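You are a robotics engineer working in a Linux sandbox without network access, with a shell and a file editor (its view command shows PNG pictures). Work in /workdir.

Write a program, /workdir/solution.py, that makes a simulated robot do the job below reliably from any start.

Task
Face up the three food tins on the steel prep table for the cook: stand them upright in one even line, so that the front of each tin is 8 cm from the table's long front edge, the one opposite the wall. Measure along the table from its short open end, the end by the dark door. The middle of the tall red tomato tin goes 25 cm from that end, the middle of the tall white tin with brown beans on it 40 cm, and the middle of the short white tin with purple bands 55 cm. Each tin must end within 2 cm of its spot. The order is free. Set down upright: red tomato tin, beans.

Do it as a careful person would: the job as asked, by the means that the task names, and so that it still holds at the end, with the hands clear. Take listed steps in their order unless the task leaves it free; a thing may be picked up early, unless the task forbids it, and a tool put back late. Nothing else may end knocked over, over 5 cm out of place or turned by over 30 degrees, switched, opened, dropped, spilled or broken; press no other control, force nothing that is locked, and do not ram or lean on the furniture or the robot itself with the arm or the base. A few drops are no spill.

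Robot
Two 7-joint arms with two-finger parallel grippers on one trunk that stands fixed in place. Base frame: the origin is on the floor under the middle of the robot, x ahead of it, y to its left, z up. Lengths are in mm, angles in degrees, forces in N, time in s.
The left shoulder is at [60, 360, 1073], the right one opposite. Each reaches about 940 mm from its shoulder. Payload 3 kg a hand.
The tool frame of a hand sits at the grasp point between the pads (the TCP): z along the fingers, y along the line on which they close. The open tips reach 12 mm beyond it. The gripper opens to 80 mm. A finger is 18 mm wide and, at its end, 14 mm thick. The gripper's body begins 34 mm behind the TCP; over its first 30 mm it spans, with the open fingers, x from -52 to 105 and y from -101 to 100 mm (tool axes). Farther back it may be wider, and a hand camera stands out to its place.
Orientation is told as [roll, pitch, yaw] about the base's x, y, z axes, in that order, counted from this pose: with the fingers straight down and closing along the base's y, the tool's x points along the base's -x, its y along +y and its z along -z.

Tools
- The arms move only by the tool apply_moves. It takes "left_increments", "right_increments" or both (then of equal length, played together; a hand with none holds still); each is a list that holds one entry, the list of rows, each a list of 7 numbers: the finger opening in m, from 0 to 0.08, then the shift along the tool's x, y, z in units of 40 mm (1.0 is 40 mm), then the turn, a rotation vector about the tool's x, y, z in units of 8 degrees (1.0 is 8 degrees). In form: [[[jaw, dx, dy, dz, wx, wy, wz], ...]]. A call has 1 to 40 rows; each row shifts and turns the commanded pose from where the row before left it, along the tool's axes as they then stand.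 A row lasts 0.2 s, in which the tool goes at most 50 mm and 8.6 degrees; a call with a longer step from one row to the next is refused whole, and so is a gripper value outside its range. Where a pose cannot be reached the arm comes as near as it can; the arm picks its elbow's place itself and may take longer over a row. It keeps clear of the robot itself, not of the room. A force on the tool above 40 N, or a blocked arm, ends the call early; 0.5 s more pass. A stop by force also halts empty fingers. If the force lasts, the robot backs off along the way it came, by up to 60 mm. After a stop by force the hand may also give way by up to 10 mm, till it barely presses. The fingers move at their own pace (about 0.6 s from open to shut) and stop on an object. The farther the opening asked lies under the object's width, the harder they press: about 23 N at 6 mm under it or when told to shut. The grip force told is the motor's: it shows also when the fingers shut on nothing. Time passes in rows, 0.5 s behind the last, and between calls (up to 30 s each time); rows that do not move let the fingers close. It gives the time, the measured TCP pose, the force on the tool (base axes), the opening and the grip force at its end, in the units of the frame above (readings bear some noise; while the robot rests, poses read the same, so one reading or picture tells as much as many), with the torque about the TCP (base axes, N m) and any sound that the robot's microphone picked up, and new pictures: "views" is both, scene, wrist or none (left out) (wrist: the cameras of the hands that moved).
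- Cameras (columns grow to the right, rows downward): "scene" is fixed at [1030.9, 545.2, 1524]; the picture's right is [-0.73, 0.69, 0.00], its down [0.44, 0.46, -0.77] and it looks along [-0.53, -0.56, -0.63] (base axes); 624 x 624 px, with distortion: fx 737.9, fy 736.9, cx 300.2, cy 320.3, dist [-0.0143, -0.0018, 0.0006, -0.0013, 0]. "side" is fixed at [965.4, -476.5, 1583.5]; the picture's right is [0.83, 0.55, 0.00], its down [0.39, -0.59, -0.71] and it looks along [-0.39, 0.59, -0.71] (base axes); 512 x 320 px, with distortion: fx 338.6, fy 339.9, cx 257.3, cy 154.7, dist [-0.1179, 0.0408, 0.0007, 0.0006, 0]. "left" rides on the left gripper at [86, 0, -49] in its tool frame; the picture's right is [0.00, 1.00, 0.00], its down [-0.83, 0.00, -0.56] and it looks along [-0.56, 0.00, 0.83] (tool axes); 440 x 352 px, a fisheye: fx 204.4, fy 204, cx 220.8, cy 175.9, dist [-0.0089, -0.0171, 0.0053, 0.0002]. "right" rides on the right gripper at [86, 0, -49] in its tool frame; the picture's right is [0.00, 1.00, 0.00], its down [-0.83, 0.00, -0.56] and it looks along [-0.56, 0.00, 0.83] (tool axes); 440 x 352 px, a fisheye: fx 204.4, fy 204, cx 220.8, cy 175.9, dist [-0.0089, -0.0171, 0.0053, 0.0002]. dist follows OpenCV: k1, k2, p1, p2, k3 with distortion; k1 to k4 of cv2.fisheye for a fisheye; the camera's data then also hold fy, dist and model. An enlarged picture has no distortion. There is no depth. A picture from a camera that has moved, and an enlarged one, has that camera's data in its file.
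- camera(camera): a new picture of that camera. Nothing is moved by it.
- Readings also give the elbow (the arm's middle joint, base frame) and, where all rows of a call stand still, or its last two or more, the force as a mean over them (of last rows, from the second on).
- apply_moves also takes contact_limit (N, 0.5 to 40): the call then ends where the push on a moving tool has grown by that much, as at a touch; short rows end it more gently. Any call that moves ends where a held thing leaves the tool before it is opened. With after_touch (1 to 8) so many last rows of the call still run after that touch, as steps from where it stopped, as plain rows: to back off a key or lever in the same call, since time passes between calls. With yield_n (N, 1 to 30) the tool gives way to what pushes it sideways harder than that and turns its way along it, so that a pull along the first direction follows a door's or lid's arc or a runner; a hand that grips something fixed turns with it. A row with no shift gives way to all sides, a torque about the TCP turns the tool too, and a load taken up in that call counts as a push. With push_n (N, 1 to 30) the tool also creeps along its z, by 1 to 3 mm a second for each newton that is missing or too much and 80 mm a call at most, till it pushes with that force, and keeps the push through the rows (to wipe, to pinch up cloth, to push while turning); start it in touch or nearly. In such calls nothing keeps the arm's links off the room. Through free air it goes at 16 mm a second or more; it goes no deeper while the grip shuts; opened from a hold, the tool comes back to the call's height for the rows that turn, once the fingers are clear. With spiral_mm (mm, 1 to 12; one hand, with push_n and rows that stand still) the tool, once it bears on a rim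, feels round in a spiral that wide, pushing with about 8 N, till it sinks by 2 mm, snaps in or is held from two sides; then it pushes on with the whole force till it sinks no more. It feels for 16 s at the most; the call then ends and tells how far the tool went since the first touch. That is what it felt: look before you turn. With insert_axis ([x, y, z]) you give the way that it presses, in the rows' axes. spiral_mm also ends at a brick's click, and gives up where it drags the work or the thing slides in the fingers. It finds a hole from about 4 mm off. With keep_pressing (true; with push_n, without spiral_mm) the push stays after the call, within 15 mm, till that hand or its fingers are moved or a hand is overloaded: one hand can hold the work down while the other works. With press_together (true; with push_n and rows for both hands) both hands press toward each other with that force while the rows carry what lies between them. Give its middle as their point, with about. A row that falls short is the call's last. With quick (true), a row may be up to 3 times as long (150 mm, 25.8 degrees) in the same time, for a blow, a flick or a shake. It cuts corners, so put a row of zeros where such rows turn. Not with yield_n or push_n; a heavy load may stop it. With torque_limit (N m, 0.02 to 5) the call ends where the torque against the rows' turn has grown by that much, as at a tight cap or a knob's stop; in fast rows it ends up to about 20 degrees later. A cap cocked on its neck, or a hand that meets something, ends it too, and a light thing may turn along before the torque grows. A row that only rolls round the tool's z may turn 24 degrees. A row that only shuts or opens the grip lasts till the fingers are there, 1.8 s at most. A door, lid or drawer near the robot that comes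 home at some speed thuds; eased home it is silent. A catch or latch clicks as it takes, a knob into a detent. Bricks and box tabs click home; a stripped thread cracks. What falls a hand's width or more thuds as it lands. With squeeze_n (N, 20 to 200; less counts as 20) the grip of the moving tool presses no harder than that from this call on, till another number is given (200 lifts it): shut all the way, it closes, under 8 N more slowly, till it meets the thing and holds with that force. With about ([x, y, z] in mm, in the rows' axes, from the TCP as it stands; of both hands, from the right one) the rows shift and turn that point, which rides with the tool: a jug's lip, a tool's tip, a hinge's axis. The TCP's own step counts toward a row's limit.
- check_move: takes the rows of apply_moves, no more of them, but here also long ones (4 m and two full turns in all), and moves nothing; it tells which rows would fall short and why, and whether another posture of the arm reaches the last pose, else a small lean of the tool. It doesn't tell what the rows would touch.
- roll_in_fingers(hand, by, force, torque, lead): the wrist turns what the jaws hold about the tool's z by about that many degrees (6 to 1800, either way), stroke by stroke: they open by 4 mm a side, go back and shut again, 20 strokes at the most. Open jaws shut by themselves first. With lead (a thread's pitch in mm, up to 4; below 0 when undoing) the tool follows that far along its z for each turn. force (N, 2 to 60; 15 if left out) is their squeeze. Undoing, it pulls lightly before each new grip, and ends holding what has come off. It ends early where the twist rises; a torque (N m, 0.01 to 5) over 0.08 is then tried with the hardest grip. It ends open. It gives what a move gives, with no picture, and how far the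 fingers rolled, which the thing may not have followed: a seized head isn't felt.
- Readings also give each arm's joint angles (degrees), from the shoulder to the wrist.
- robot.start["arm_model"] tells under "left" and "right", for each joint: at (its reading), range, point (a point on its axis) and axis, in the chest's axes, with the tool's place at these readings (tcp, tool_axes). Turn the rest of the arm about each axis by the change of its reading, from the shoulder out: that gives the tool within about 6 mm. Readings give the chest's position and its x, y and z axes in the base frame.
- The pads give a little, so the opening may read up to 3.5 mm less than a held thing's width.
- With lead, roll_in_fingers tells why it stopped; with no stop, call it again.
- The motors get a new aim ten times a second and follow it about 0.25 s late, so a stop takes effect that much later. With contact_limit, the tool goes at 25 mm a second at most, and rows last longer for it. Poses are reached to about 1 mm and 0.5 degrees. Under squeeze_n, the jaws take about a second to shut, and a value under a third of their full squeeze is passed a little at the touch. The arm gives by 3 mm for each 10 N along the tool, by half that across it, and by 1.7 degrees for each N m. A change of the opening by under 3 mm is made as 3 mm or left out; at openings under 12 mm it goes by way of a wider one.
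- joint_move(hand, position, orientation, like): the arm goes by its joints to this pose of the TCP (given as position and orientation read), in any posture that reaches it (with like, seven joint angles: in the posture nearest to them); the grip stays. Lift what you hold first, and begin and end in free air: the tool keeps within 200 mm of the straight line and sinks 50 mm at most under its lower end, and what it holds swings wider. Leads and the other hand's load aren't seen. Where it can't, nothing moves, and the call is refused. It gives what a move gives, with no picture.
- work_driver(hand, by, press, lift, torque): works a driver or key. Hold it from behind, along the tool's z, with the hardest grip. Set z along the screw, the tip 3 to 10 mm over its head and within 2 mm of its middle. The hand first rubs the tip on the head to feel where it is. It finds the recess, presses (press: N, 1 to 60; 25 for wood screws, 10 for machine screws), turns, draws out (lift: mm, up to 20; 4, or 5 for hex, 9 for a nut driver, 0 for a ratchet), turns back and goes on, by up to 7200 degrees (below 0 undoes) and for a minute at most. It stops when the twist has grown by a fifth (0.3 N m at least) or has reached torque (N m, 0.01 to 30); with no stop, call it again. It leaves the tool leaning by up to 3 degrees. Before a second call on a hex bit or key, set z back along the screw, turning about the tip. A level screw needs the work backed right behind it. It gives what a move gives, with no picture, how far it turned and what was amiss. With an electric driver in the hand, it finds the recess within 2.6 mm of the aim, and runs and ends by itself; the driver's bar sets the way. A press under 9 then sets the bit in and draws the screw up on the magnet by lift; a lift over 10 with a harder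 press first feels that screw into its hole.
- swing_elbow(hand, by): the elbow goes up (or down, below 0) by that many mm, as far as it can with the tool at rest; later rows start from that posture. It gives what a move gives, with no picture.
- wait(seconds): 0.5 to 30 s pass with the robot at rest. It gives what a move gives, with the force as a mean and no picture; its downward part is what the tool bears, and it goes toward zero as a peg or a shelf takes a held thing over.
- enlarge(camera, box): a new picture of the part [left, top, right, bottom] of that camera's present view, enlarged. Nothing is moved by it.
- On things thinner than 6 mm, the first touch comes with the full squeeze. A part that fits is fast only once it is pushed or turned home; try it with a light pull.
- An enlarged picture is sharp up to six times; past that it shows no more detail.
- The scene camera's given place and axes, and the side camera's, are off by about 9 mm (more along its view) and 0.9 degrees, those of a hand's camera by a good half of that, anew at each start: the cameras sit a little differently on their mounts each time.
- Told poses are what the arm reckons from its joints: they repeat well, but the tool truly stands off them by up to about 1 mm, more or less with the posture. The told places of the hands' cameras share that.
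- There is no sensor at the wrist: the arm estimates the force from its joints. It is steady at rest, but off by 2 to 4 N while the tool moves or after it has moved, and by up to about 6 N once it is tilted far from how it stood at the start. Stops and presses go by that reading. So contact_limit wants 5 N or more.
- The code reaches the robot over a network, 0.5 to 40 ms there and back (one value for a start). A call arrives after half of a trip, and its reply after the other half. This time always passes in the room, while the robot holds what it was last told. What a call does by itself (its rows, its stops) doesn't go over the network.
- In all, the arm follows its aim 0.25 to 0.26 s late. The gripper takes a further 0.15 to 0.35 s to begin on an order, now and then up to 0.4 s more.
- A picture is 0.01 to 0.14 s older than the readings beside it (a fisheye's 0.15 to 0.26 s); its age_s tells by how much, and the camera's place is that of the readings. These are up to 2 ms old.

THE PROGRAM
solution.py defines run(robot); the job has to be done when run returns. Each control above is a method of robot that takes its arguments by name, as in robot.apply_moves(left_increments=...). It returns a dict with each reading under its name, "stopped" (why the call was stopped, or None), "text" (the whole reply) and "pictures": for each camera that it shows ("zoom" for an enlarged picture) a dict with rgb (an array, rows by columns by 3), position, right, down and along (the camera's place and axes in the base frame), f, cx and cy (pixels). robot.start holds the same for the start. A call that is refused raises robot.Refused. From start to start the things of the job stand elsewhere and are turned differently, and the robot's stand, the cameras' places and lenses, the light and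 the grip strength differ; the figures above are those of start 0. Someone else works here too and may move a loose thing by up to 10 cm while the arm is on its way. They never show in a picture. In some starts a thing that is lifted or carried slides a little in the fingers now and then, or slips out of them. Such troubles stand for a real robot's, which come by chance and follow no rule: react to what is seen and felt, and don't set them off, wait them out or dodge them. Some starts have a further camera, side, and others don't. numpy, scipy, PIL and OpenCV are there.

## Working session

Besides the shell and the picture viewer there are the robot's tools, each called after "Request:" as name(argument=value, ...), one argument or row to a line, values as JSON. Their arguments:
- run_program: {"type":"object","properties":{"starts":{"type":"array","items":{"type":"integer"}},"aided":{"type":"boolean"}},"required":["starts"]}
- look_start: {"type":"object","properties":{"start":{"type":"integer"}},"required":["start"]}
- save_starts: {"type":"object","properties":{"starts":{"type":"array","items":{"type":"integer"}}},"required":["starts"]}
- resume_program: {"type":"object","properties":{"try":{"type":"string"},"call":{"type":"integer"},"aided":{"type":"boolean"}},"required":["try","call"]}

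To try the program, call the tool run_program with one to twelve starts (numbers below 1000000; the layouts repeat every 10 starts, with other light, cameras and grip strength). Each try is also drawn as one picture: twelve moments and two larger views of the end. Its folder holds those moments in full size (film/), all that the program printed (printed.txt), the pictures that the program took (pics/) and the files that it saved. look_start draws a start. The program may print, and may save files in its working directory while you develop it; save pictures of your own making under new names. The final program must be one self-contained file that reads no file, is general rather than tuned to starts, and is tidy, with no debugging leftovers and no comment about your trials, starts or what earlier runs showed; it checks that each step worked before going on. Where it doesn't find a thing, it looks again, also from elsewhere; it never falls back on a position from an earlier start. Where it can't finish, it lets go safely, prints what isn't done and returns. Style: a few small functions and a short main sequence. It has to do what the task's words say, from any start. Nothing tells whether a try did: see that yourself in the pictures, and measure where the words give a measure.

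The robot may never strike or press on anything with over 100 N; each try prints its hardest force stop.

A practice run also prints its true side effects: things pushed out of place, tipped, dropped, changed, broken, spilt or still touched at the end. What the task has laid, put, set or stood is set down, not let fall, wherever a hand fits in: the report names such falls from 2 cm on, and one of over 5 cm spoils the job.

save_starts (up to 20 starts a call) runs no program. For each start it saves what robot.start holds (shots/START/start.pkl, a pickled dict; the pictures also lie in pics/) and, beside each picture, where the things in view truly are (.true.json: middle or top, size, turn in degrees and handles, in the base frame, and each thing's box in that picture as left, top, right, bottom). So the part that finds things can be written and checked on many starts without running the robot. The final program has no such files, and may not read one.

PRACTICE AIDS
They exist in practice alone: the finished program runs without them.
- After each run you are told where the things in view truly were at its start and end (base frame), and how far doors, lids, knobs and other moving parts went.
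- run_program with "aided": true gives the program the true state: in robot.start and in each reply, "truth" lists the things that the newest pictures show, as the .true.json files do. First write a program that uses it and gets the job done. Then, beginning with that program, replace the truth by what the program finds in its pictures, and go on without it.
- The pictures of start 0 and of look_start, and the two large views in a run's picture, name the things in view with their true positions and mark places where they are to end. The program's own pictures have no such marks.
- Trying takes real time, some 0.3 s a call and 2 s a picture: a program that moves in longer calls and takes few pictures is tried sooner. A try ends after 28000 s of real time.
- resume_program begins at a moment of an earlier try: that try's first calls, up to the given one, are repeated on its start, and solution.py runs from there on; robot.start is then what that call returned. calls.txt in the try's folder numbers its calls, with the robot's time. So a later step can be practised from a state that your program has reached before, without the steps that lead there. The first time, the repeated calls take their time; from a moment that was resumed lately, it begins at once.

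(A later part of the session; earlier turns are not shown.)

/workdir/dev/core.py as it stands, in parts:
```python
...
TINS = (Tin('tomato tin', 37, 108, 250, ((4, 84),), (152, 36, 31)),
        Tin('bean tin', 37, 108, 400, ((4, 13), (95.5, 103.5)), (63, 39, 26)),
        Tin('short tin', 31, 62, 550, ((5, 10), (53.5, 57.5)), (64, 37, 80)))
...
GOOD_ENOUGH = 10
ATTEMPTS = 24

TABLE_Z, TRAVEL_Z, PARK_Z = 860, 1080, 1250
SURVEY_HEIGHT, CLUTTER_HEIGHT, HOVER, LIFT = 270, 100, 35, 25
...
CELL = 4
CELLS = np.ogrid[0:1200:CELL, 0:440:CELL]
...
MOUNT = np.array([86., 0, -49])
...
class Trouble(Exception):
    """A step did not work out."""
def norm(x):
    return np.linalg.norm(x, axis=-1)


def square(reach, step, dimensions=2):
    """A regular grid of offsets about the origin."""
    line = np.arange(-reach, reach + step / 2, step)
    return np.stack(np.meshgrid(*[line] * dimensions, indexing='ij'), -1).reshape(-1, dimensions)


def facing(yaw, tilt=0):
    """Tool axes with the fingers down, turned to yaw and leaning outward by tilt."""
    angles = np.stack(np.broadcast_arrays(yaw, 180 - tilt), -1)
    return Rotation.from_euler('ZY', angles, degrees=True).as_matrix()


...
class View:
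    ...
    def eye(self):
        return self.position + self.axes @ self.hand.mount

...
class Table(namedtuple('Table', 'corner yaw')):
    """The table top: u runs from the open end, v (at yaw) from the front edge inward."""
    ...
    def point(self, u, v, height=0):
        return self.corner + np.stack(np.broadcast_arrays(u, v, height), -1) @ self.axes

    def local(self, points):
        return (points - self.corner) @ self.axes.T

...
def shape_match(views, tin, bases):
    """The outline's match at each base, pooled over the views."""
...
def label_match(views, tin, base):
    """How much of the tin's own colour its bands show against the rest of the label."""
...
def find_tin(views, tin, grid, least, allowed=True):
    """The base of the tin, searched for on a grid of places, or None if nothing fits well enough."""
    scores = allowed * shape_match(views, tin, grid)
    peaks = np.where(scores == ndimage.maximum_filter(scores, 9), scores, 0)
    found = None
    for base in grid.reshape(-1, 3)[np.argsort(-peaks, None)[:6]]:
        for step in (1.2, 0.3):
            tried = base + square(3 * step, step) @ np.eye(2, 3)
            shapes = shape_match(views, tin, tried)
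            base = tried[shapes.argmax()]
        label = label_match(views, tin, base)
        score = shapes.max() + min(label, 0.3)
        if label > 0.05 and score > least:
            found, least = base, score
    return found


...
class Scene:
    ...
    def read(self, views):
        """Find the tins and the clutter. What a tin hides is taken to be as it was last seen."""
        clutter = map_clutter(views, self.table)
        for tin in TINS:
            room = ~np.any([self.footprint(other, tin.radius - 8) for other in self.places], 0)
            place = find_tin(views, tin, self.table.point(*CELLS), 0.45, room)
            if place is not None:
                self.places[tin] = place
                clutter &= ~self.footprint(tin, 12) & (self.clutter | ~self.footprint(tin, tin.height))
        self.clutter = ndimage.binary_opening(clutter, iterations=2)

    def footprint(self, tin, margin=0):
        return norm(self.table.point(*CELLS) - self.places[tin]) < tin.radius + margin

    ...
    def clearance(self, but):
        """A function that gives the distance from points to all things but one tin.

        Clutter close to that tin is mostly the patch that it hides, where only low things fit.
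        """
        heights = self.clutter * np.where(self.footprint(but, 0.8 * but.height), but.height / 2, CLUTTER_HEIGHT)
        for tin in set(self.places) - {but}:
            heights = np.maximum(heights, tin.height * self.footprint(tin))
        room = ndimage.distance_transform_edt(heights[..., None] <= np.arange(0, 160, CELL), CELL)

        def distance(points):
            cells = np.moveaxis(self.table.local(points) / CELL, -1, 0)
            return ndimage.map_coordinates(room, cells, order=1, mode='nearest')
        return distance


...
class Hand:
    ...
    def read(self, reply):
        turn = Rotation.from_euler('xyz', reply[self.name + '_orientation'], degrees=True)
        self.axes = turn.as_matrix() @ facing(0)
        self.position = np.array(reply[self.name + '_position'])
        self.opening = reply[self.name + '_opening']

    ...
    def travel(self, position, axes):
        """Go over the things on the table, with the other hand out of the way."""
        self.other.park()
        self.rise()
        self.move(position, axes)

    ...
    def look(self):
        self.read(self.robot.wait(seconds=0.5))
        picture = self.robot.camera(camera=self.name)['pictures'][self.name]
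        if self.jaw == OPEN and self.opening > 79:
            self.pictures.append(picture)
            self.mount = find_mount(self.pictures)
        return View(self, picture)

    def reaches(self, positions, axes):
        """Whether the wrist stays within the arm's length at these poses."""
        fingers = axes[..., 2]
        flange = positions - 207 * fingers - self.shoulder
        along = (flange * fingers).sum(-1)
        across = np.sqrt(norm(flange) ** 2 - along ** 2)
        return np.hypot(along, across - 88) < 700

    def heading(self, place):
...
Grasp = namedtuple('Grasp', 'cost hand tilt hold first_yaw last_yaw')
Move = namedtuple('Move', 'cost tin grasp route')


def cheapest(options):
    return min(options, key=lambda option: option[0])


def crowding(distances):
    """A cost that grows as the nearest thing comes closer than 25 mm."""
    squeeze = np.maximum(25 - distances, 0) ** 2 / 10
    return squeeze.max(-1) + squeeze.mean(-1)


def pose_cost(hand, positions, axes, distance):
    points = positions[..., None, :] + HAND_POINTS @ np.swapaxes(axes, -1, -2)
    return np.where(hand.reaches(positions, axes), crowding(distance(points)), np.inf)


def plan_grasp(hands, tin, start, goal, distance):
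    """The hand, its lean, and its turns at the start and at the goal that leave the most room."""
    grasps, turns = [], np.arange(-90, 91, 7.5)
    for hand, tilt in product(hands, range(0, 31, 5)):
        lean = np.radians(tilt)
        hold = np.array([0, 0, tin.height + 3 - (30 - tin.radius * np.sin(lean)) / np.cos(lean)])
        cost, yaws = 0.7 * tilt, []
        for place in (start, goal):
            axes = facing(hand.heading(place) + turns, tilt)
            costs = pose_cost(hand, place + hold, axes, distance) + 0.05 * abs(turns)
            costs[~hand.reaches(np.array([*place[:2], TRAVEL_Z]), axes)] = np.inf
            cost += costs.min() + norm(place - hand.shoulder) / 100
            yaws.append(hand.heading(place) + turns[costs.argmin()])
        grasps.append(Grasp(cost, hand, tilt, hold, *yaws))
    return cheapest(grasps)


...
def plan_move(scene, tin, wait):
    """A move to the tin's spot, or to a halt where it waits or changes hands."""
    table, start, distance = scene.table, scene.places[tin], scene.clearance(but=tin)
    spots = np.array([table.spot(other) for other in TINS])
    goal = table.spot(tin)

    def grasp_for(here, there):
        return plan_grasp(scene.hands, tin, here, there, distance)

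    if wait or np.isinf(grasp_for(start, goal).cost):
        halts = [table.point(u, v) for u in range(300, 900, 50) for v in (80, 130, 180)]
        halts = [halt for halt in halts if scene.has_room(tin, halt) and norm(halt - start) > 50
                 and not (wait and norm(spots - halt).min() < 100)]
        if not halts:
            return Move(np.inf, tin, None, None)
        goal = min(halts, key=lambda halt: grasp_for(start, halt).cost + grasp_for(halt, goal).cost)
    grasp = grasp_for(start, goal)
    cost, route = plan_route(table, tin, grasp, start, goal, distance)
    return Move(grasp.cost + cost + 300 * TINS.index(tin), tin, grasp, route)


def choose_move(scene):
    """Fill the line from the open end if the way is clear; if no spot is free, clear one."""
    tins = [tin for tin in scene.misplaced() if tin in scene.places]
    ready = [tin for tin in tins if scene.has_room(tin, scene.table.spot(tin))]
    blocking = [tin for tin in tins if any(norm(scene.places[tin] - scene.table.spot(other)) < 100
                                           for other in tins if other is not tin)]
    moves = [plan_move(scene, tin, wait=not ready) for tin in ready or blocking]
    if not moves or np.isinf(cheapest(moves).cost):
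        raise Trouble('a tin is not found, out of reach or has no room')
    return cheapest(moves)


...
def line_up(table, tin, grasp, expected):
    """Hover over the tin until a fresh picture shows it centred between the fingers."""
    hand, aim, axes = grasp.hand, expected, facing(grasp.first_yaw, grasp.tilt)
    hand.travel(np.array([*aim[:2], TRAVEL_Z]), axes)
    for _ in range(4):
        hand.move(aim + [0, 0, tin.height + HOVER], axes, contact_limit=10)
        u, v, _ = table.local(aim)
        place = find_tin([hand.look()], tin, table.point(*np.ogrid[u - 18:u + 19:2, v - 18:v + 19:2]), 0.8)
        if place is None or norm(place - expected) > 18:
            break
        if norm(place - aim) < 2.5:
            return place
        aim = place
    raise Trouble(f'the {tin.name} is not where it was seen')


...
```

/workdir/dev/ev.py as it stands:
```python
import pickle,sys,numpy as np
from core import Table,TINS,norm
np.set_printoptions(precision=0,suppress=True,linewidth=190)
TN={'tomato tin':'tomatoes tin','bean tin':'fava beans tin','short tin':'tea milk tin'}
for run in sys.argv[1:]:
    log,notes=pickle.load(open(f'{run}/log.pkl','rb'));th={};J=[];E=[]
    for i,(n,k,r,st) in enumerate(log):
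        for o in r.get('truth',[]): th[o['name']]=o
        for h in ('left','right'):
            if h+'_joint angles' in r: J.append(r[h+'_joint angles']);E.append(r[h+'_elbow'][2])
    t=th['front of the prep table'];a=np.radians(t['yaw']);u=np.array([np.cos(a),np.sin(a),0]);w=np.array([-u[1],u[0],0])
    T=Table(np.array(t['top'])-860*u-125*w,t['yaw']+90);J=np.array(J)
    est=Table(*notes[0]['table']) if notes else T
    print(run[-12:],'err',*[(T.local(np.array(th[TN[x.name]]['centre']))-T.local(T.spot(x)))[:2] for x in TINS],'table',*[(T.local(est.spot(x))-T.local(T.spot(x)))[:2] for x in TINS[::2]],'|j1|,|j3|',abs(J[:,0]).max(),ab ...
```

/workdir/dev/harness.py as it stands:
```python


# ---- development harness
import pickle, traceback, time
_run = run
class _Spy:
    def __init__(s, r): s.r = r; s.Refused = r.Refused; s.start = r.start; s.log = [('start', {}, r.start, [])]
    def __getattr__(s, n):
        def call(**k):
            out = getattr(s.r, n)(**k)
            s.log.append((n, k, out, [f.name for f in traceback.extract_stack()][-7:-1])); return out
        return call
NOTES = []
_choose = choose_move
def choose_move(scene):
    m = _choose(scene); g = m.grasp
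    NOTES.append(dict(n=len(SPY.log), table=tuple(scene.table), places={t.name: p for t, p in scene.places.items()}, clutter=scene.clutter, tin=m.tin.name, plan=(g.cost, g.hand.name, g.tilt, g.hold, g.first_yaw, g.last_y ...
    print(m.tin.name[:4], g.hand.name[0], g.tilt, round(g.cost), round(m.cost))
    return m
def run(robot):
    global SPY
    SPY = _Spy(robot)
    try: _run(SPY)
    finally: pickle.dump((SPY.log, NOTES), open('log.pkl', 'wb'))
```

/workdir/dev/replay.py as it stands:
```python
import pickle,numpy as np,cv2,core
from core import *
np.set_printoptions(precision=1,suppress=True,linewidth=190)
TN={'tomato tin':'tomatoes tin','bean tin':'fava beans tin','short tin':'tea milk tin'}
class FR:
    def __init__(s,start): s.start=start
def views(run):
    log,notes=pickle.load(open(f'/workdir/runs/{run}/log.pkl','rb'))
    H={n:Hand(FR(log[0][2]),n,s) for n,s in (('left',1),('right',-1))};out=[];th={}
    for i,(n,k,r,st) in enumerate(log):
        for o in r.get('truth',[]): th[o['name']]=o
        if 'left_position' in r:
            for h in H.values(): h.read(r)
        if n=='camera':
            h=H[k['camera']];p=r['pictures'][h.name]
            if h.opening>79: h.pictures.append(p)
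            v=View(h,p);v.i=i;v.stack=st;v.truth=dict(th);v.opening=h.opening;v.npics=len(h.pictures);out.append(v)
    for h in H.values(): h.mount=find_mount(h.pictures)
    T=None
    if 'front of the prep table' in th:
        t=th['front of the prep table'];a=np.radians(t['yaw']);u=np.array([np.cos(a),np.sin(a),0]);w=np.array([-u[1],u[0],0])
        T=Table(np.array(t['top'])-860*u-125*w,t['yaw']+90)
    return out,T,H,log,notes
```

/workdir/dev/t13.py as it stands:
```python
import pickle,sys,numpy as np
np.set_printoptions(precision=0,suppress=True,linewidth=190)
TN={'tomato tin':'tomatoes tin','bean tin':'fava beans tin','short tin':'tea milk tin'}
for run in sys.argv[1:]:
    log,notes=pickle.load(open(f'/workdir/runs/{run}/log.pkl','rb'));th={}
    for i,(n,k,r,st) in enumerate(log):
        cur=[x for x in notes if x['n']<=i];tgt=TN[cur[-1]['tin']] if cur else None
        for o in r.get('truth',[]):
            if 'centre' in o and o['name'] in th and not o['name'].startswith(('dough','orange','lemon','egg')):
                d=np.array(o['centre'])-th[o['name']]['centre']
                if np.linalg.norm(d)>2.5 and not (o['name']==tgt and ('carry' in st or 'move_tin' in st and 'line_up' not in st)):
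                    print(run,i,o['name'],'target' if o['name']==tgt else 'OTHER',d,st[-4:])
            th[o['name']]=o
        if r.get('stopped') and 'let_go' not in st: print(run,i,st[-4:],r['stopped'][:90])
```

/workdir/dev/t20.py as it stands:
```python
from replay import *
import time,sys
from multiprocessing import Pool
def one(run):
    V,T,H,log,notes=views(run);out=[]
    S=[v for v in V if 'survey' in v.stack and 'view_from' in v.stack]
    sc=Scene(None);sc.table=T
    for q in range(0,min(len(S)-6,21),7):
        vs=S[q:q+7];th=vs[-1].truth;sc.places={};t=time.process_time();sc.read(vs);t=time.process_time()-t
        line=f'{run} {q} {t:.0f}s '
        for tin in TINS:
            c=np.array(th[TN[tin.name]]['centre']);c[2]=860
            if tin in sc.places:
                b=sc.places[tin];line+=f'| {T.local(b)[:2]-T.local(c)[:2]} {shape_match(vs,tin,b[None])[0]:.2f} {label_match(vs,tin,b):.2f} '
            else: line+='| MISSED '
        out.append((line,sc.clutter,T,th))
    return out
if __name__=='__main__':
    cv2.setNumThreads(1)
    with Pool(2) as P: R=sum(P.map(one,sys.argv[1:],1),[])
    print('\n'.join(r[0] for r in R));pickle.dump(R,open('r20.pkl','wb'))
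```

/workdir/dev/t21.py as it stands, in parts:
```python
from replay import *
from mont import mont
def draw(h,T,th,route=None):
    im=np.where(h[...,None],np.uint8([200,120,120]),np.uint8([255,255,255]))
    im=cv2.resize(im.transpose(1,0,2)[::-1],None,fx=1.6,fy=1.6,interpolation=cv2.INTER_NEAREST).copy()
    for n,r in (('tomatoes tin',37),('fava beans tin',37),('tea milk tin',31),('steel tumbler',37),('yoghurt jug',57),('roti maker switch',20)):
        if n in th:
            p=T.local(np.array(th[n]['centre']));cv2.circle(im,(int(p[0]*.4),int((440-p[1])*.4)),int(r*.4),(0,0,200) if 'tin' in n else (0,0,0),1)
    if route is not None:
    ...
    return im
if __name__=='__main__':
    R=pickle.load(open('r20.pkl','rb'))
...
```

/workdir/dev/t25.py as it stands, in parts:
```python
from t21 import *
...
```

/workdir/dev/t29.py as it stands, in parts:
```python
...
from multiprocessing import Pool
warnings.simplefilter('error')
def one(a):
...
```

```bash
cd /workdir/dev && python - <<'EOF'
s=open('core.py').read()
def rep(a,b):
    global s
    assert s.count(a)==1,a
    s=s.replace(a,b)
rep('''    def reaches(self, positions, axes):
        """Whether the wrist stays within the arm's length at these poses."""
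''','''    def strain(self, positions, axes):
        """A cost for poses that stretch the arm, infinite where it is too short."""
''')
rep('''        return np.hypot(along, across - 88) < 700
''','''        wrist = np.hypot(along, across - 88)
        return np.where(wrist < 714, np.maximum(wrist - 695, 0), np.inf)
''')
rep('''    return np.where(hand.reaches(positions, axes), crowding(distance(points)), np.inf)
''','''    return hand.strain(positions, axes) + crowding(distance(points))
''')
rep('''            costs[~hand.reaches(np.array([*place[:2], TRAVEL_Z]), axes)] = np.inf
''','''            costs += hand.strain(np.array([*place[:2], TRAVEL_Z]), axes)
''')
rep('range(0, 31, 5)','range(0, 41, 5)')
rep('''        heights = self.clutter * np.where(self.footprint(but, 0.8 * but.height), but.height / 2, CLUTTER_HEIGHT)
''','''        close = self.footprint(but, 0.8 * but.height)
        heights = self.clutter * np.where(close, but.height / 2, CLUTTER_HEIGHT)
''')
rep('heights[..., None] <= np.arange(0, 160, CELL)','heights[..., None] < np.arange(0, 160, CELL)')
rep('''    return Move(grasp.cost + cost + 300 * TINS.index(tin), tin, grasp, route)
''','''    return Move(grasp.cost + cost, tin, grasp, route)
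''')
rep('''    moves = [plan_move(scene, tin, wait=not ready) for tin in ready or blocking]
    if not moves or np.isinf(cheapest(moves).cost):
        raise Trouble('a tin is not found, out of reach or has no room')
    return cheapest(moves)
''','''    for tin in ready or blocking:
        move = plan_move(scene, tin, wait=not ready)
        if move.cost < TOO_TIGHT:
            return move
    raise Trouble('a tin is not found, out of reach or has no free way')
''')
rep('''Move = namedtuple('Move', 'cost tin grasp route')
''','''Move = namedtuple('Move', 'cost tin grasp route')
TOO_TIGHT = 300  # a move that costs this much runs into something
''')
rep('''    hand.travel(np.array([*aim[:2], TRAVEL_Z]), axes)
    for _ in range(4):
        hand.move(aim + [0, 0, tin.height + HOVER], axes, contact_limit=10)
        u, v, _ = table.local(aim)
        place = find_tin([hand.look()], tin, table.point(*np.ogrid[u - 18:u + 19:2, v - 18:v + 19:2]), 0.8)
''','''    hover = tin.height + HOVER + max(0, -(axes @ MOUNT)[2] + 10)  # the camera must see the lid
    hand.travel(np.array([*aim[:2], TRAVEL_Z]), axes)
    for _ in range(4):
        hand.move(aim + [0, 0, hover], axes, contact_limit=10)
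        u, v, _ = table.local(aim)
        nearby = table.point(*np.ogrid[u - 18:u + 19:2, v - 18:v + 19:2])
        place = find_tin([hand.look()], tin, nearby, 0.8)
''')
rep('max(0, -(axes @ MOUNT)[2] + 10)','max(0, 10 - (axes @ MOUNT)[2])')
open('core.py','w').write(s)
EOF
sed -i "s/warnings.simplefilter('error')/warnings.simplefilter('error',RuntimeWarning)/" t29.py
python t29.py near; python t29.py any | awk 'NR==1 || !/TROUBLE/ {print} /TROUBLE/{n++} END{print n" refused"}'; python t25.py 006_start2{0..9} | cut -c10-110
```

```text
120 moves [  0   0   0 120]

60 moves [ 3 16 11 28  2]
('32 any [732. 174.] [374. 152.] [531. 215.]', 3, (1, 'short tin', 'hand', 0, 149))
('33 any [656. 197.] [346. 110.] [496. 181.]', 3, (6, 'tomato tin', 'tin', 0, 279))
30 refused
20 tomato tin left tilt 20 yaw -34 -4 cost 29 27 legs 6 to [250. 117.] 0.3s
20 bean tin left tilt 15 yaw -16 5 cost 27 -283 legs 4 to [400. 117.] 0.2s
20 short tin right tilt 0 yaw 11 45 cost 16 -579 legs 4 to [550. 111.] 0.2s
21 tomato tin right tilt 10 yaw 24 50 cost 22 30 legs 5 to [250. 117.] 0.3s
21 bean tin right tilt 5 yaw 44 89 cost 21 -291 legs 1 to [400. 117.] 0.2s
21 short tin right tilt 20 yaw 21 85 cost 43 -581 legs 4 to [550. 111.] 0.2s
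22 tomato tin right tilt 10 yaw 17 55 cost 22 34 legs 6 to [250. 117.] 0.4s
22 bean tin right tilt 0 yaw 48 93 cost 17 -291 legs 2 to [400. 117.] 0.2s
22 short tin right tilt 30 yaw 6 80 cost 42 -574 legs 4 to [550. 111.] 0.3s
23 tomato tin right tilt 0 yaw 29 56 cost 14 24 legs 6 to [250. 117.] 0.3s
23 bean tin right tilt 0 yaw 57 93 cost 17 -292 legs 2 to [400. 117.] 0.2s
23 short tin right tilt 0 yaw 22 93 cost 19 -580 legs 4 to [550. 111.] 0.3s
24 tomato tin right tilt 10 yaw 48 50 cost 24 22 legs 5 to [250. 117.] 0.3s
24 bean tin right tilt 10 yaw 35 52 cost 24 -289 legs 3 to [400. 117.] 0.2s
24 short tin right tilt 0 yaw 15 92 cost 19 -583 legs 3 to [550. 111.] 0.2s
25 tomato tin left tilt 20 yaw -40 -10 cost 29 43 legs 6 to [250. 117.] 0.3s
25 bean tin left tilt 0 yaw 36 52 cost 22 -291 legs 2 to [400. 117.] 0.3s
25 short tin right tilt 0 yaw 1 51 cost 16 -584 legs 3 to [550. 111.] 0.2s
26 tomato tin right tilt 0 yaw -13 33 cost 11 30 legs 6 to [250. 117.] 0.4s
26 bean tin right tilt 0 yaw 5 49 cost 11 -289 legs 2 to [400. 117.] 0.3s
26 short tin right tilt 0 yaw -36 46 cost 14 -582 legs 4 to [550. 111.] 0.3s
27 tomato tin right tilt 0 yaw 27 50 cost 14 25 legs 6 to [250. 117.] 0.3s
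27 bean tin right tilt 0 yaw 43 96 cost 17 -291 legs 1 to [400. 117.] 0.2s
27 short tin right tilt 30 yaw 11 76 cost 45 -562 legs 5 to [550. 111.] 0.3s
28 tomato tin right tilt 0 yaw 60 50 cost 16 24 legs 5 to [250. 117.] 0.2s
28 bean tin right tilt 5 yaw 34 89 cost 21 -285 legs 3 to [400. 117.] 0.2s
28 short tin right tilt 0 yaw 23 91 cost 19 -576 legs 4 to [550. 111.] 0.2s
29 tomato tin right tilt 0 yaw 33 55 cost 14 25 legs 5 to [250. 117.] 0.2s
29 bean tin right tilt 0 yaw 49 93 cost 17 -292 legs 2 to [400. 117.] 0.2s
29 short tin right tilt 10 yaw 16 87 cost 30 -577 legs 5 to [550. 111.] 0.2s
```

```bash
cd /workdir/dev && cat > far.py <<'EOF'


_normal = choose_move
DONE = []
def choose_move(scene):
    x, y, _ = scene.table.corner
    k, u, v = (1, 455, 300) if x > 560 else (0, 700, 235) if x > 500 else (2, 800, 195) if x > 210 else (2, 985, 125)
    tin, far = TINS[k], scene.table.point(u, v)
    if not DONE and tin in scene.places and norm(scene.places[tin] - far) < 15: DONE.append(1); print('far reached')
    if DONE or (k == 2 and norm(scene.places.get(TINS[0], far) - scene.table.spot(TINS[0])) > 10): return _normal(scene)
    spot = Table.spot
    Table.spot = lambda self, t: far if t is tin else spot(self, t)
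    try: return plan_move(scene, tin, False)
    finally: Table.spot = spot
EOF
cat core.py far.py harness.py > ../solution.py
```

```text
(no output)
```

Request:
run_program(
  starts=[20,21,22,25],
  aided=true,
)

```text
start 20: the program ran to its end; ended at 421 s after 292 calls; force stops 0; side effects: none; picture: runs/010_start20/film.png
truly, at the start (base frame, mm): tomatoes tin middle [736.0, -96.0, 914.0], turned -155.0 degrees; front of the prep table top [705.0, -300.0, 860.0], turned -90.0 degrees; fava beans tin middle [823.0, 143.0, 914.0], turned 115.0 degrees; tea milk tin middle [679.0, -232.0, 891.0], turned 93.0 degrees; steel tumbler middle [900.0, 300.0, 910.0], turned -90.0 degrees; yoghurt jug middle [909.0, 437.0, 940.0], turned -150.0 degrees
truly, at the end (base frame, mm): tomatoes tin middle [695.0, 309.0, 914.0], turned -126.0 degrees; front of the prep table top [705.0, -300.0, 860.0], turned -90.0 degrees; fava beans tin middle [694.0, 160.0, 914.0], turned 142.0 degrees; tea milk tin middle [691.0, 12.0, 891.0], turned 135.0 degrees
truly, parts that move: mixer speed knob turns from 0 (shut) to 135 (open) degrees: 0 at the start, 0 to 0 on the way, 0 at the end; roti maker switch turns from -8 (shut) to 8 (open) degrees: -8 at the start, -8 to -8 on the way, -8 at the end; roti maker lid turns from 0 (shut) to 100 (open) degrees: 100 at the start, 100 to 100 on the way, 100 at the end
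bean l 30 38 557
far reached
toma l 20 29 55
bean l 30 38 49
Looking again: the bean tin is not where it was seen
bean l 25 34 44
shor r 0 16 29
All three tins stand in line.

start 21: the program ran to its end; ended at 332 s after 239 calls; force stops 0; side effects: none; picture: runs/010_start21/film.png
truly, at the start (base frame, mm): tomatoes tin middle [771.0, -43.0, 914.0], turned 167.0 degrees; front of the prep table top [923.0, -279.0, 860.0], turned -45.0 degrees; fava beans tin middle [666.0, 91.0, 914.0], turned -39.0 degrees; tea milk tin middle [851.0, -173.0, 891.0], turned -48.0 degrees; steel tumbler middle [636.0, 283.0, 910.0], turned -45.0 degrees; yoghurt jug middle [545.0, 386.0, 940.0], turned -105.0 degrees; roti maker switch middle [808.0, 182.0, 888.0], turned to -8.0 degrees (shut -8.0, open 8.0); mixer speed knob middle [696.0, 470.0, 922.0], turned to 0.0 degrees (shut 0.0, open 135.0); mixer jar middle [746.0, 520.0, 1083.0], turned -135.0 degrees; mixer jar lid middle [764.0, 537.0, 1187.0], turned -135.0 degrees; roti maker middle [925.0, 274.0, 902.0], turned -45.0 degrees; mixer grinder middle [764.0, 537.0, 939.0], turned -45.0 degrees
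truly, at the end (base frame, mm): tomatoes tin middle [487.0, 147.0, 914.0], turned -166.0 degrees; front of the prep table top [923.0, -279.0, 860.0], turned -45.0 degrees; fava beans tin middle [592.0, 40.0, 914.0], turned 8.0 degrees; tea milk tin middle [694.0, -71.0, 891.0], turned -7.0 degrees; yoghurt jug middle [545.0, 386.0, 940.0], turned -105.0 degrees
truly, parts that move: roti maker switch turns from -8 (shut) to 8 (open) degrees: -8 at the start, -8 to -8 on the way, -8 at the end; mixer speed knob turns from 0 (shut) to 135 (open) degrees: 0 at the start, 0 to 0 on the way, 0 at the end
toma r 10 22 54
shor r 40 94 189
far reached
bean r 5 21 30
shor r 35 77 91
All three tins stand in line.

start 22: the program ran to its end; ended at 386 s after 281 calls; force stops 0; side effects: none; picture: runs/010_start22/film.png
truly, at the start (base frame, mm): tomatoes tin middle [803.0, -136.0, 914.0], turned 112.0 degrees; front of the prep table top [852.0, -279.0, 860.0], turned -45.0 degrees; fava beans tin middle [614.0, 107.0, 914.0], turned -124.0 degrees; tea milk tin middle [907.0, -279.0, 891.0], turned 103.0 degrees; steel tumbler middle [566.0, 283.0, 910.0], turned -45.0 degrees; roti maker switch middle [737.0, 182.0, 888.0], turned to -8.0 degrees (shut -8.0, open 8.0); yoghurt jug middle [474.0, 386.0, 940.0], turned -105.0 degrees; mixer speed knob middle [625.0, 470.0, 922.0], turned to 0.0 degrees (shut 0.0, open 135.0); roti maker middle [854.0, 274.0, 902.0], turned -45.0 degrees; mixer jar middle [675.0, 520.0, 1083.0], turned -135.0 degrees; mixer jar lid middle [693.0, 537.0, 1187.0], turned -135.0 degrees
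truly, at the end (base frame, mm): tomatoes tin middle [416.0, 145.0, 914.0], turned 157.0 degrees; front of the prep table top [852.0, -279.0, 860.0], turned -45.0 degrees; fava beans tin middle [523.0, 40.0, 914.0], turned -70.0 degrees; tea milk tin middle [625.0, -71.0, 891.0], turned 170.0 degrees; yoghurt jug middle [474.0, 386.0, 940.0], turned -105.0 degrees; mixer jar lid middle [693.0, 537.0, 1187.0], turned -135.0 degrees; mixer jar middle [675.0, 520.0, 1083.0], turned -135.0 degrees
truly, parts that move: roti maker switch turns from -8 (shut) to 8 (open) degrees: -8 at the start, -8 to -8 on the way, -8 at the end; mixer speed knob turns from 0 (shut) to 135 (open) degrees: 0 at the start, 0 to 0 on the way, 0 at the end; roti maker lid turns from 0 (shut) to 100 (open) degrees: 100 at the start, 100 to 100 on the way, 100 at the end
toma r 10 22 54
Looking again: the tomato tin is not where it was seen
toma r 10 22 50
shor r 35 63 74
far reached
bean r 0 17 24
shor r 35 59 80
All three tins stand in line.

start 25: the program ran to its end; ended at 495 s after 343 calls; force stops 0; side effects: none; picture: runs/010_start25/film.png
truly, at the start (base frame, mm): tomatoes tin middle [690.0, -162.0, 914.0], turned 122.0 degrees; front of the prep table top [655.0, -350.0, 860.0], turned -90.0 degrees; fava beans tin middle [764.0, 153.0, 914.0], turned -86.0 degrees; tea milk tin middle [667.0, -270.0, 891.0], turned -12.0 degrees; rolling board middle [910.0, -240.0, 875.0], turned -90.0 degrees; steel tumbler middle [850.0, 250.0, 910.0], turned -90.0 degrees
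truly, at the end (base frame, mm): tomatoes tin middle [647.0, 259.0, 914.0], turned -179.0 degrees; front of the prep table top [655.0, -350.0, 860.0], turned -90.0 degrees; fava beans tin middle [649.0, 110.0, 914.0], turned -79.0 degrees; tea milk tin middle [644.0, -39.0, 891.0], turned 36.0 degrees
truly, parts that move: mixer speed knob turns from 0 (shut) to 135 (open) degrees: 0 at the start, 0 to 0 on the way, 0 at the end; roti maker switch turns from -8 (shut) to 8 (open) degrees: -8 at the start, -8 to -8 on the way, -8 at the end
toma r 5 27 809
far reached
toma r 30 39 69
bean l 0 24 31
Looking again: the bean tin slides in the fingers
bean l 0 23 30
shor r 0 15 27
Looking again: the short tin slides in the fingers
shor r 0 16 23
All three tins stand in line.
```

```bash
cd /workdir/dev; python t13.py $(cd ../runs; ls -d 010_*) | cut -c1-150; python ev.py ../runs/010_* | cut -c1-150; cat > t31.py <<'EOF'
from replay import *
import sys
from multiprocessing import Pool
def one(run):
    V,T0,H,log,notes=views(run);T=Table(*notes[0]['table']);C=[];Q=[]
    for v in V:
        if 'line_up' not in v.stack: continue
        n=[x for x in notes if x['n']<=v.i][-1];tin=[t for t in TINS if t.name==n['tin']][0]
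        c=np.array(v.truth[TN[tin.name]]['centre']);c[2]=860
        if norm((c-v.position)[:2])>18: continue
        u,w,_=T.local(v.position);b=find_tin([v],tin,T.point(*np.ogrid[u-18:u+19:2,w-18:w+19:2]),0)
        C.append((round(shape_match([v],tin,b[None])[0]+min(.3,label_match([v],tin,b)),2),run,v.i,tin.name,n['plan'][2],((b-c)@facing(n['plan'][4]))[:2].round(1).tolist()))
    S=[v for v in V if 'survey' in v.stack and 'view_from' in v.stack]
    for q in range(0,len(S)-6,7):
        vs=S[q:q+7];th=vs[-1].truth
        for tin in TINS:
            c=np.array(th[TN[tin.name]]['centre']);c[2]=860
            g=c+square(7,1)@np.eye(2,3);sc=shape_match(vs,tin,g);b=g[sc.argmax()];l=label_match(vs,tin,b)
            Q.append((round(sc.max()+min(l,.3),2),round(sc.max(),2),round(l,2),run,q,tin.name,round(norm(b-c),1)))
    return C,Q
if __name__=='__main__':
    cv2.setNumThreads(1)
    with Pool(2) as P: R=P.map(one,[r.split('/')[-1] for r in sys.argv[1:]],1)
    f=lambda L:print(*[' '.join(map(str,x)) for x in L],sep='\n')
    C=sum([r[0] for r in R],[]);Q=sum([r[1] for r in R],[]);print(len(C),len(Q))
    print('close-up lowest');f(sorted(C)[:5]);print('close-up largest error');f(sorted(C,key=lambda c:-np.hypot(*c[-1]))[:5])
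    print('survey lowest');f(sorted(Q)[:5]);print('lowest label');f(sorted(Q,key=lambda q:q[2])[:5]);print('largest error');f(sorted(Q,key=lambda q:-q[-1])[:4])
EOF
python t31.py ../runs/008_* ../runs/010_*
```

```text
010_start20 160 fava beans tin target [-49. -83.   0.] ['move_tin', 'line_up', 'move', 'step']
010_start22 39 tomatoes tin target [ 26. -61.   0.] ['move_tin', 'line_up', 'move', 'step']
/010_start20 err [ 1. -2.] [ 0. -3.] [-2.  0.] table [-1. -2.] [-1. -2.] |j1|,|j3| 40.3 41.2 j7 -34.9 52.4 elbow 1194.0
/010_start21 err [0. 1.] [ 0. -0.] [ 1. -1.] table [ 1. -1.] [ 1. -1.] |j1|,|j3| 139.2 150.0 j7 -41.3 87.1 elbow 1121.0
/010_start22 err [ 2. -0.] [2. 1.] [2. 1.] table [ 1. -1.] [1. 1.] |j1|,|j3| 139.0 149.7 j7 -40.2 82.7 elbow 1136.1
/010_start25 err [1. 0.] [0. 2.] [-1.  3.] table [-0.  2.] [0. 3.] |j1|,|j3| 42.4 43.3 j7 -36.0 76.9 elbow 1179.1
104 279
close-up lowest
0.86 010_start25 195 bean tin 0 [0.4, 0.2]
0.91 008_start35 214 bean tin 0 [1.4, -1.3]
0.91 010_start22 227 short tin 35 [1.4, 1.3]
0.91 010_start25 198 bean tin 0 [-0.3, -0.1]
0.91 010_start25 251 short tin 0 [0.1, -0.9]
close-up largest error
0.94 008_start37 257 short tin 15 [-1.8, -1.6]
1.0 008_start37 116 tomato tin 0 [-1.4, -1.6]
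1.01 010_start25 91 tomato tin 30 [-2.1, -0.1]
1.01 008_start37 71 tomato tin 15 [-1.5, -1.4]
0.96 008_start25 170 short tin 0 [-2.0, -0.4]
survey lowest
0.51 0.28 0.23 010_start25 0 short tin 3.6
0.52 0.32 0.19 008_start36 0 short tin 4.1
0.52 0.34 0.18 008_start25 21 short tin 5.0
0.52 0.41 0.11 008_start30 42 short tin 6.1
0.54 0.29 0.24 008_start25 0 short tin 3.0
lowest label
0.64 0.56 0.08 008_start34 21 bean tin 3.0
0.63 0.55 0.08 008_start36 21 bean tin 2.2
0.66 0.57 0.09 008_start32 21 bean tin 4.0
0.66 0.56 0.1 008_start33 21 bean tin 3.2
0.63 0.53 0.1 008_start35 42 bean tin 3.6
largest error
0.85 0.55 0.4 008_start30 49 tomato tin 7.1
0.68 0.46 0.21 008_start38 14 bean tin 6.7
0.65 0.37 0.28 010_start22 28 short tin 6.7
0.89 0.59 0.43 008_start30 28 tomato tin 6.1
```

```bash
cd /workdir/dev && cat > t32.py <<'EOF'
from replay import *
import sys
from multiprocessing import Pool
def one(run):
    V,T0,H,log,notes=views(run);T=Table(*notes[0]['table']);Q=[]
    S=[v for v in V if 'survey' in v.stack and 'view_from' in v.stack];grid=T.point(*CELLS)
    for q in range(0,min(len(S)-6,42),7):
        vs=S[q:q+7];th=vs[-1].truth;P={t:np.array([*th[TN[t.name]]['centre'][:2],860]) for t in TINS}
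        for k,tin in enumerate(TINS):
            room=norm(grid-P[tin])>25
            for o in TINS[:k]: room&=norm(grid-P[o])>o.radius+tin.radius-8
            scores=room*shape_match(vs,tin,grid);peaks=np.where(scores==ndimage.maximum_filter(scores,9),scores,0)
            for base in grid.reshape(-1,3)[np.argsort(-peaks,None)[:6]]:
                for step in (1.2,):
                    tried=base+square(3*step,step)@np.eye(2,3);sh=shape_match(vs,tin,tried);base=tried[sh.argmax()]
                l=label_match(vs,tin,base)
                Q.append((round(sh.max()+min(l,.3),2),round(sh.max(),2),round(l,2),run,q,tin.name,T.local(base)[:2].round(),min((round(norm(base-P[t])),t.name) for t in TINS)))
    return Q
if __name__=='__main__':
    cv2.setNumThreads(1)
    with Pool(2) as P: Q=sum(P.map(one,[r.split('/')[-1] for r in sys.argv[1:]],1),[])
    pickle.dump(Q,open('r32.pkl','wb'))
    f=lambda L:print(*[' '.join(map(str,x)) for x in L],sep='\n')
    for tin in TINS:
        R=sorted([q for q in Q if q[5]==tin.name],key=lambda q:-q[0]);f(R[:3]);print('  away from tins:');f([q for q in R if q[-1][0]>60][:4]);print('  best shape');f(sorted(R,key=lambda q:-q[1])[:2]);print()
EOF
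time python t32.py ../runs/008_* ../runs/010_*
```

```text
0.57 0.6 -0.02 010_start21 21 tomato tin [402. 120.] (4, 'bean tin')
0.56 0.58 -0.02 008_start21 35 tomato tin [401. 119.] (2, 'bean tin')
0.56 0.57 -0.01 008_start39 21 tomato tin [405. 117.] (4, 'bean tin')
  away from tins:
0.37 0.35 0.01 008_start31 0 tomato tin [261. 317.] (193, 'bean tin')
0.37 0.36 0.01 008_start31 21 tomato tin [261. 317.] (193, 'bean tin')
0.36 0.34 0.01 008_start21 21 tomato tin [260. 318.] (201, 'tomato tin')
0.35 0.34 0.01 008_start37 14 tomato tin [258. 316.] (200, 'bean tin')
  best shape
0.57 0.6 -0.02 010_start21 21 tomato tin [402. 120.] (4, 'bean tin')
0.56 0.58 -0.02 008_start21 35 tomato tin [401. 119.] (2, 'bean tin')

0.47 0.17 0.32 010_start21 21 bean tin [327. 115.] (73, 'bean tin')
0.44 0.14 0.38 010_start22 7 bean tin [494. 402.] (189, 'bean tin')
0.43 0.18 0.24 008_start25 14 bean tin [1065.  330.] (347, 'short tin')
  away from tins:
0.47 0.17 0.32 010_start21 21 bean tin [327. 115.] (73, 'bean tin')
0.44 0.14 0.38 010_start22 7 bean tin [494. 402.] (189, 'bean tin')
0.43 0.18 0.24 008_start25 14 bean tin [1065.  330.] (347, 'short tin')
0.43 0.14 0.3 008_start33 14 bean tin [322.  93.] (77, 'tomato tin')
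  best shape
0.34 0.39 -0.06 008_start31 0 bean tin [261. 321.] (195, 'bean tin')
0.34 0.39 -0.05 008_start31 21 bean tin [262. 322.] (195, 'bean tin')

0.41 0.25 0.16 010_start25 14 short tin [960. 362.] (291, 'short tin')
0.37 0.24 0.14 008_start25 14 short tin [960. 364.] (293, 'short tin')
0.36 0.22 0.14 008_start35 14 short tin [951. 368.] (289, 'short tin')
  away from tins:
0.41 0.25 0.16 010_start25 14 short tin [960. 362.] (291, 'short tin')
0.37 0.24 0.14 008_start25 14 short tin [960. 364.] (293, 'short tin')
0.36 0.22 0.14 008_start35 14 short tin [951. 368.] (289, 'short tin')
0.36 0.28 0.08 008_start36 14 short tin [935. 315.] (203, 'short tin')
  best shape
-0.04 0.37 -0.41 010_start25 35 short tin [1185.  290.] (508, 'short tin')
0.24 0.31 -0.07 010_start25 21 short tin [1000.  317.] (287, 'short tin')

real	3m54.454s
user	7m13.771s
sys	0m14.793s
```

```bash
cd /workdir/dev && python - <<'EOF'
s=open('core.py').read()
def rep(a,b):
    global s
    assert s.count(a)==1,a
    s=s.replace(a,b)
rep('''        label = label_match(views, tin, base)
        score = shapes.max() + min(label, 0.3)
        if label > 0.05 and score > least:
''','''        shape, label = shapes.max(), label_match(views, tin, base)
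        score = shape + min(label, shape, 0.3)
        if label > 0.03 and score > least:
''')
rep("self.table.point(*CELLS), 0.45, room)","self.table.point(*CELLS), SURE_FROM_AFAR, room)")
rep("nearby, 0.8)","nearby, SURE_CLOSE_UP)")
rep("ATTEMPTS = 24\n","ATTEMPTS = 24\nSURE_FROM_AFAR, SURE_CLOSE_UP = 0.44, 0.72  # least scores of a find\n")
open('core.py','w').write(s)
EOF
cp core.py ../solution.py; sed -n 1,50p core.py; python t20.py 008_start3{0,5,6} 010_start25 | cut -c1-130
```

```text
"""Line up three food tins along the front edge of the steel prep table.

The hand cameras find the table's corner, the tins and the things around them. Each tin is
taken from above, carried low over the table and set down by touch. Lengths are in mm and
angles in degrees.
"""
from collections import namedtuple
from contextlib import suppress
from itertools import product

import cv2
import numpy as np
from scipy import ndimage
from scipy.spatial.transform import Rotation

# along: the spot's distance from the open end; bands: heights of the label's coloured parts
Tin = namedtuple('Tin', 'name radius height along bands colour')
TINS = (Tin('tomato tin', 37, 108, 250, ((4, 84),), (152, 36, 31)),
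        Tin('bean tin', 37, 108, 400, ((4, 13), (95.5, 103.5)), (63, 39, 26)),
        Tin('short tin', 31, 62, 550, ((5, 10), (53.5, 57.5)), (64, 37, 80)))
FRONT_GAP = 80
GOOD_ENOUGH = 10
ATTEMPTS = 24
SURE_FROM_AFAR, SURE_CLOSE_UP = 0.44, 0.72  # least scores of a find

TABLE_Z, TRAVEL_Z, PARK_Z = 860, 1080, 1250
SURVEY_HEIGHT, CLUTTER_HEIGHT, HOVER, LIFT = 270, 100, 35, 25
EDGE_INSET = 3.5  # the steel's colour ends this far inside the top's edges
OPEN, SHUT = 0.08, 0.0
CELL = 4
CELLS = np.ogrid[0:1200:CELL, 0:440:CELL]
SPREAD = np.linspace(-1, 1, 12)

# In the tool frame: the camera's drawn place and its axes (right, down, along), the outline
# of one open finger pad as that camera sees it, and points on the fingers and the body.
MOUNT = np.array([86., 0, -49])
CAMERA_AXES = np.array([[0, 1, 0], [-0.827, 0, -0.562], [-0.562, 0, 0.827]]).T
PAD = np.array([[9.7, -47.2, 7.9], [6.7, -38.4, 9.9], [4.9, -37.7, 7.4], [2.9, -35.8, 5.5],
                [-0.3, -35.8, 0.1], [-0.7, -37.0, -1.7], [-2.3, -36.7, -4.1],
                [-4.3, -37.3, -8.0], [-2.0, -43.7, -9.3], [4.8, -50.3, -3.1]])
HAND_POINTS = np.array(
    [(x, s * y, z) for x in (-10, 10) for s in (-1, 1) for y, z in ((54, 12), (62, -5), (80, -20))]
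    + [(x, y, -34) for x in np.linspace(-52, 105, 6) for y in np.linspace(-101, 101, 7)])


class Trouble(Exception):
    """A step did not work out."""


def norm(x):
008_start30 0 5s | [1.2 1.5] 0.59 0.43 | [1.4 2.5] 0.50 0.45 | [-0.3  1. ] 0.54 0.28 
008_start30 7 6s | [1.6 2.5] 0.58 0.50 | [2.1 2.2] 0.49 0.40 | [ 4.  -2.1] 0.49 0.21 
008_start30 14 5s | [1.6 2.3] 0.59 0.46 | [-0.7 -2.7] 0.50 0.31 | [ 3.  -0.8] 0.54 0.27 
008_start35 0 5s | [-0.9  0. ] 0.57 0.33 | [ 0.5 -3.5] 0.52 0.20 | [-1.5  3. ] 0.48 0.22 
008_start35 7 6s | [-1.3 -2.9] 0.53 0.37 | [ 3.  -2.3] 0.50 0.19 | [-1.2 -1. ] 0.49 0.25 
008_start35 14 5s | [ 1.7 -2.3] 0.55 0.37 | [ 2.7 -3.8] 0.49 0.19 | [0.  0.8] 0.47 0.25 
008_start36 0 6s | [-0.1  1.4] 0.57 0.40 | [-0.5 -0.5] 0.52 0.24 | [-0.8  4.5] 0.33 0.18 
008_start36 7 6s | [-2.4  1.4] 0.39 0.38 | [-0.8  1.4] 0.52 0.20 | [-2.3  1.1] 0.47 0.23 
008_start36 14 5s | [-0.9  3.3] 0.58 0.38 | [-0.1  1.7] 0.57 0.10 | [-0.2  2.3] 0.47 0.20 
010_start25 0 6s | [0.  3.1] 0.54 0.39 | [0.5 4.4] 0.55 0.28 | [2.1 3.3] 0.28 0.22 
010_start25 7 6s | [ 0.  -2.2] 0.48 0.41 | [0.2 3.5] 0.54 0.36 | [2.5 2.4] 0.47 0.23 
010_start25 14 5s | [0.1 4.2] 0.61 0.37 | [-1.9 -0.1] 0.49 0.27 | [0.6 3. ] 0.44 0.20 
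```

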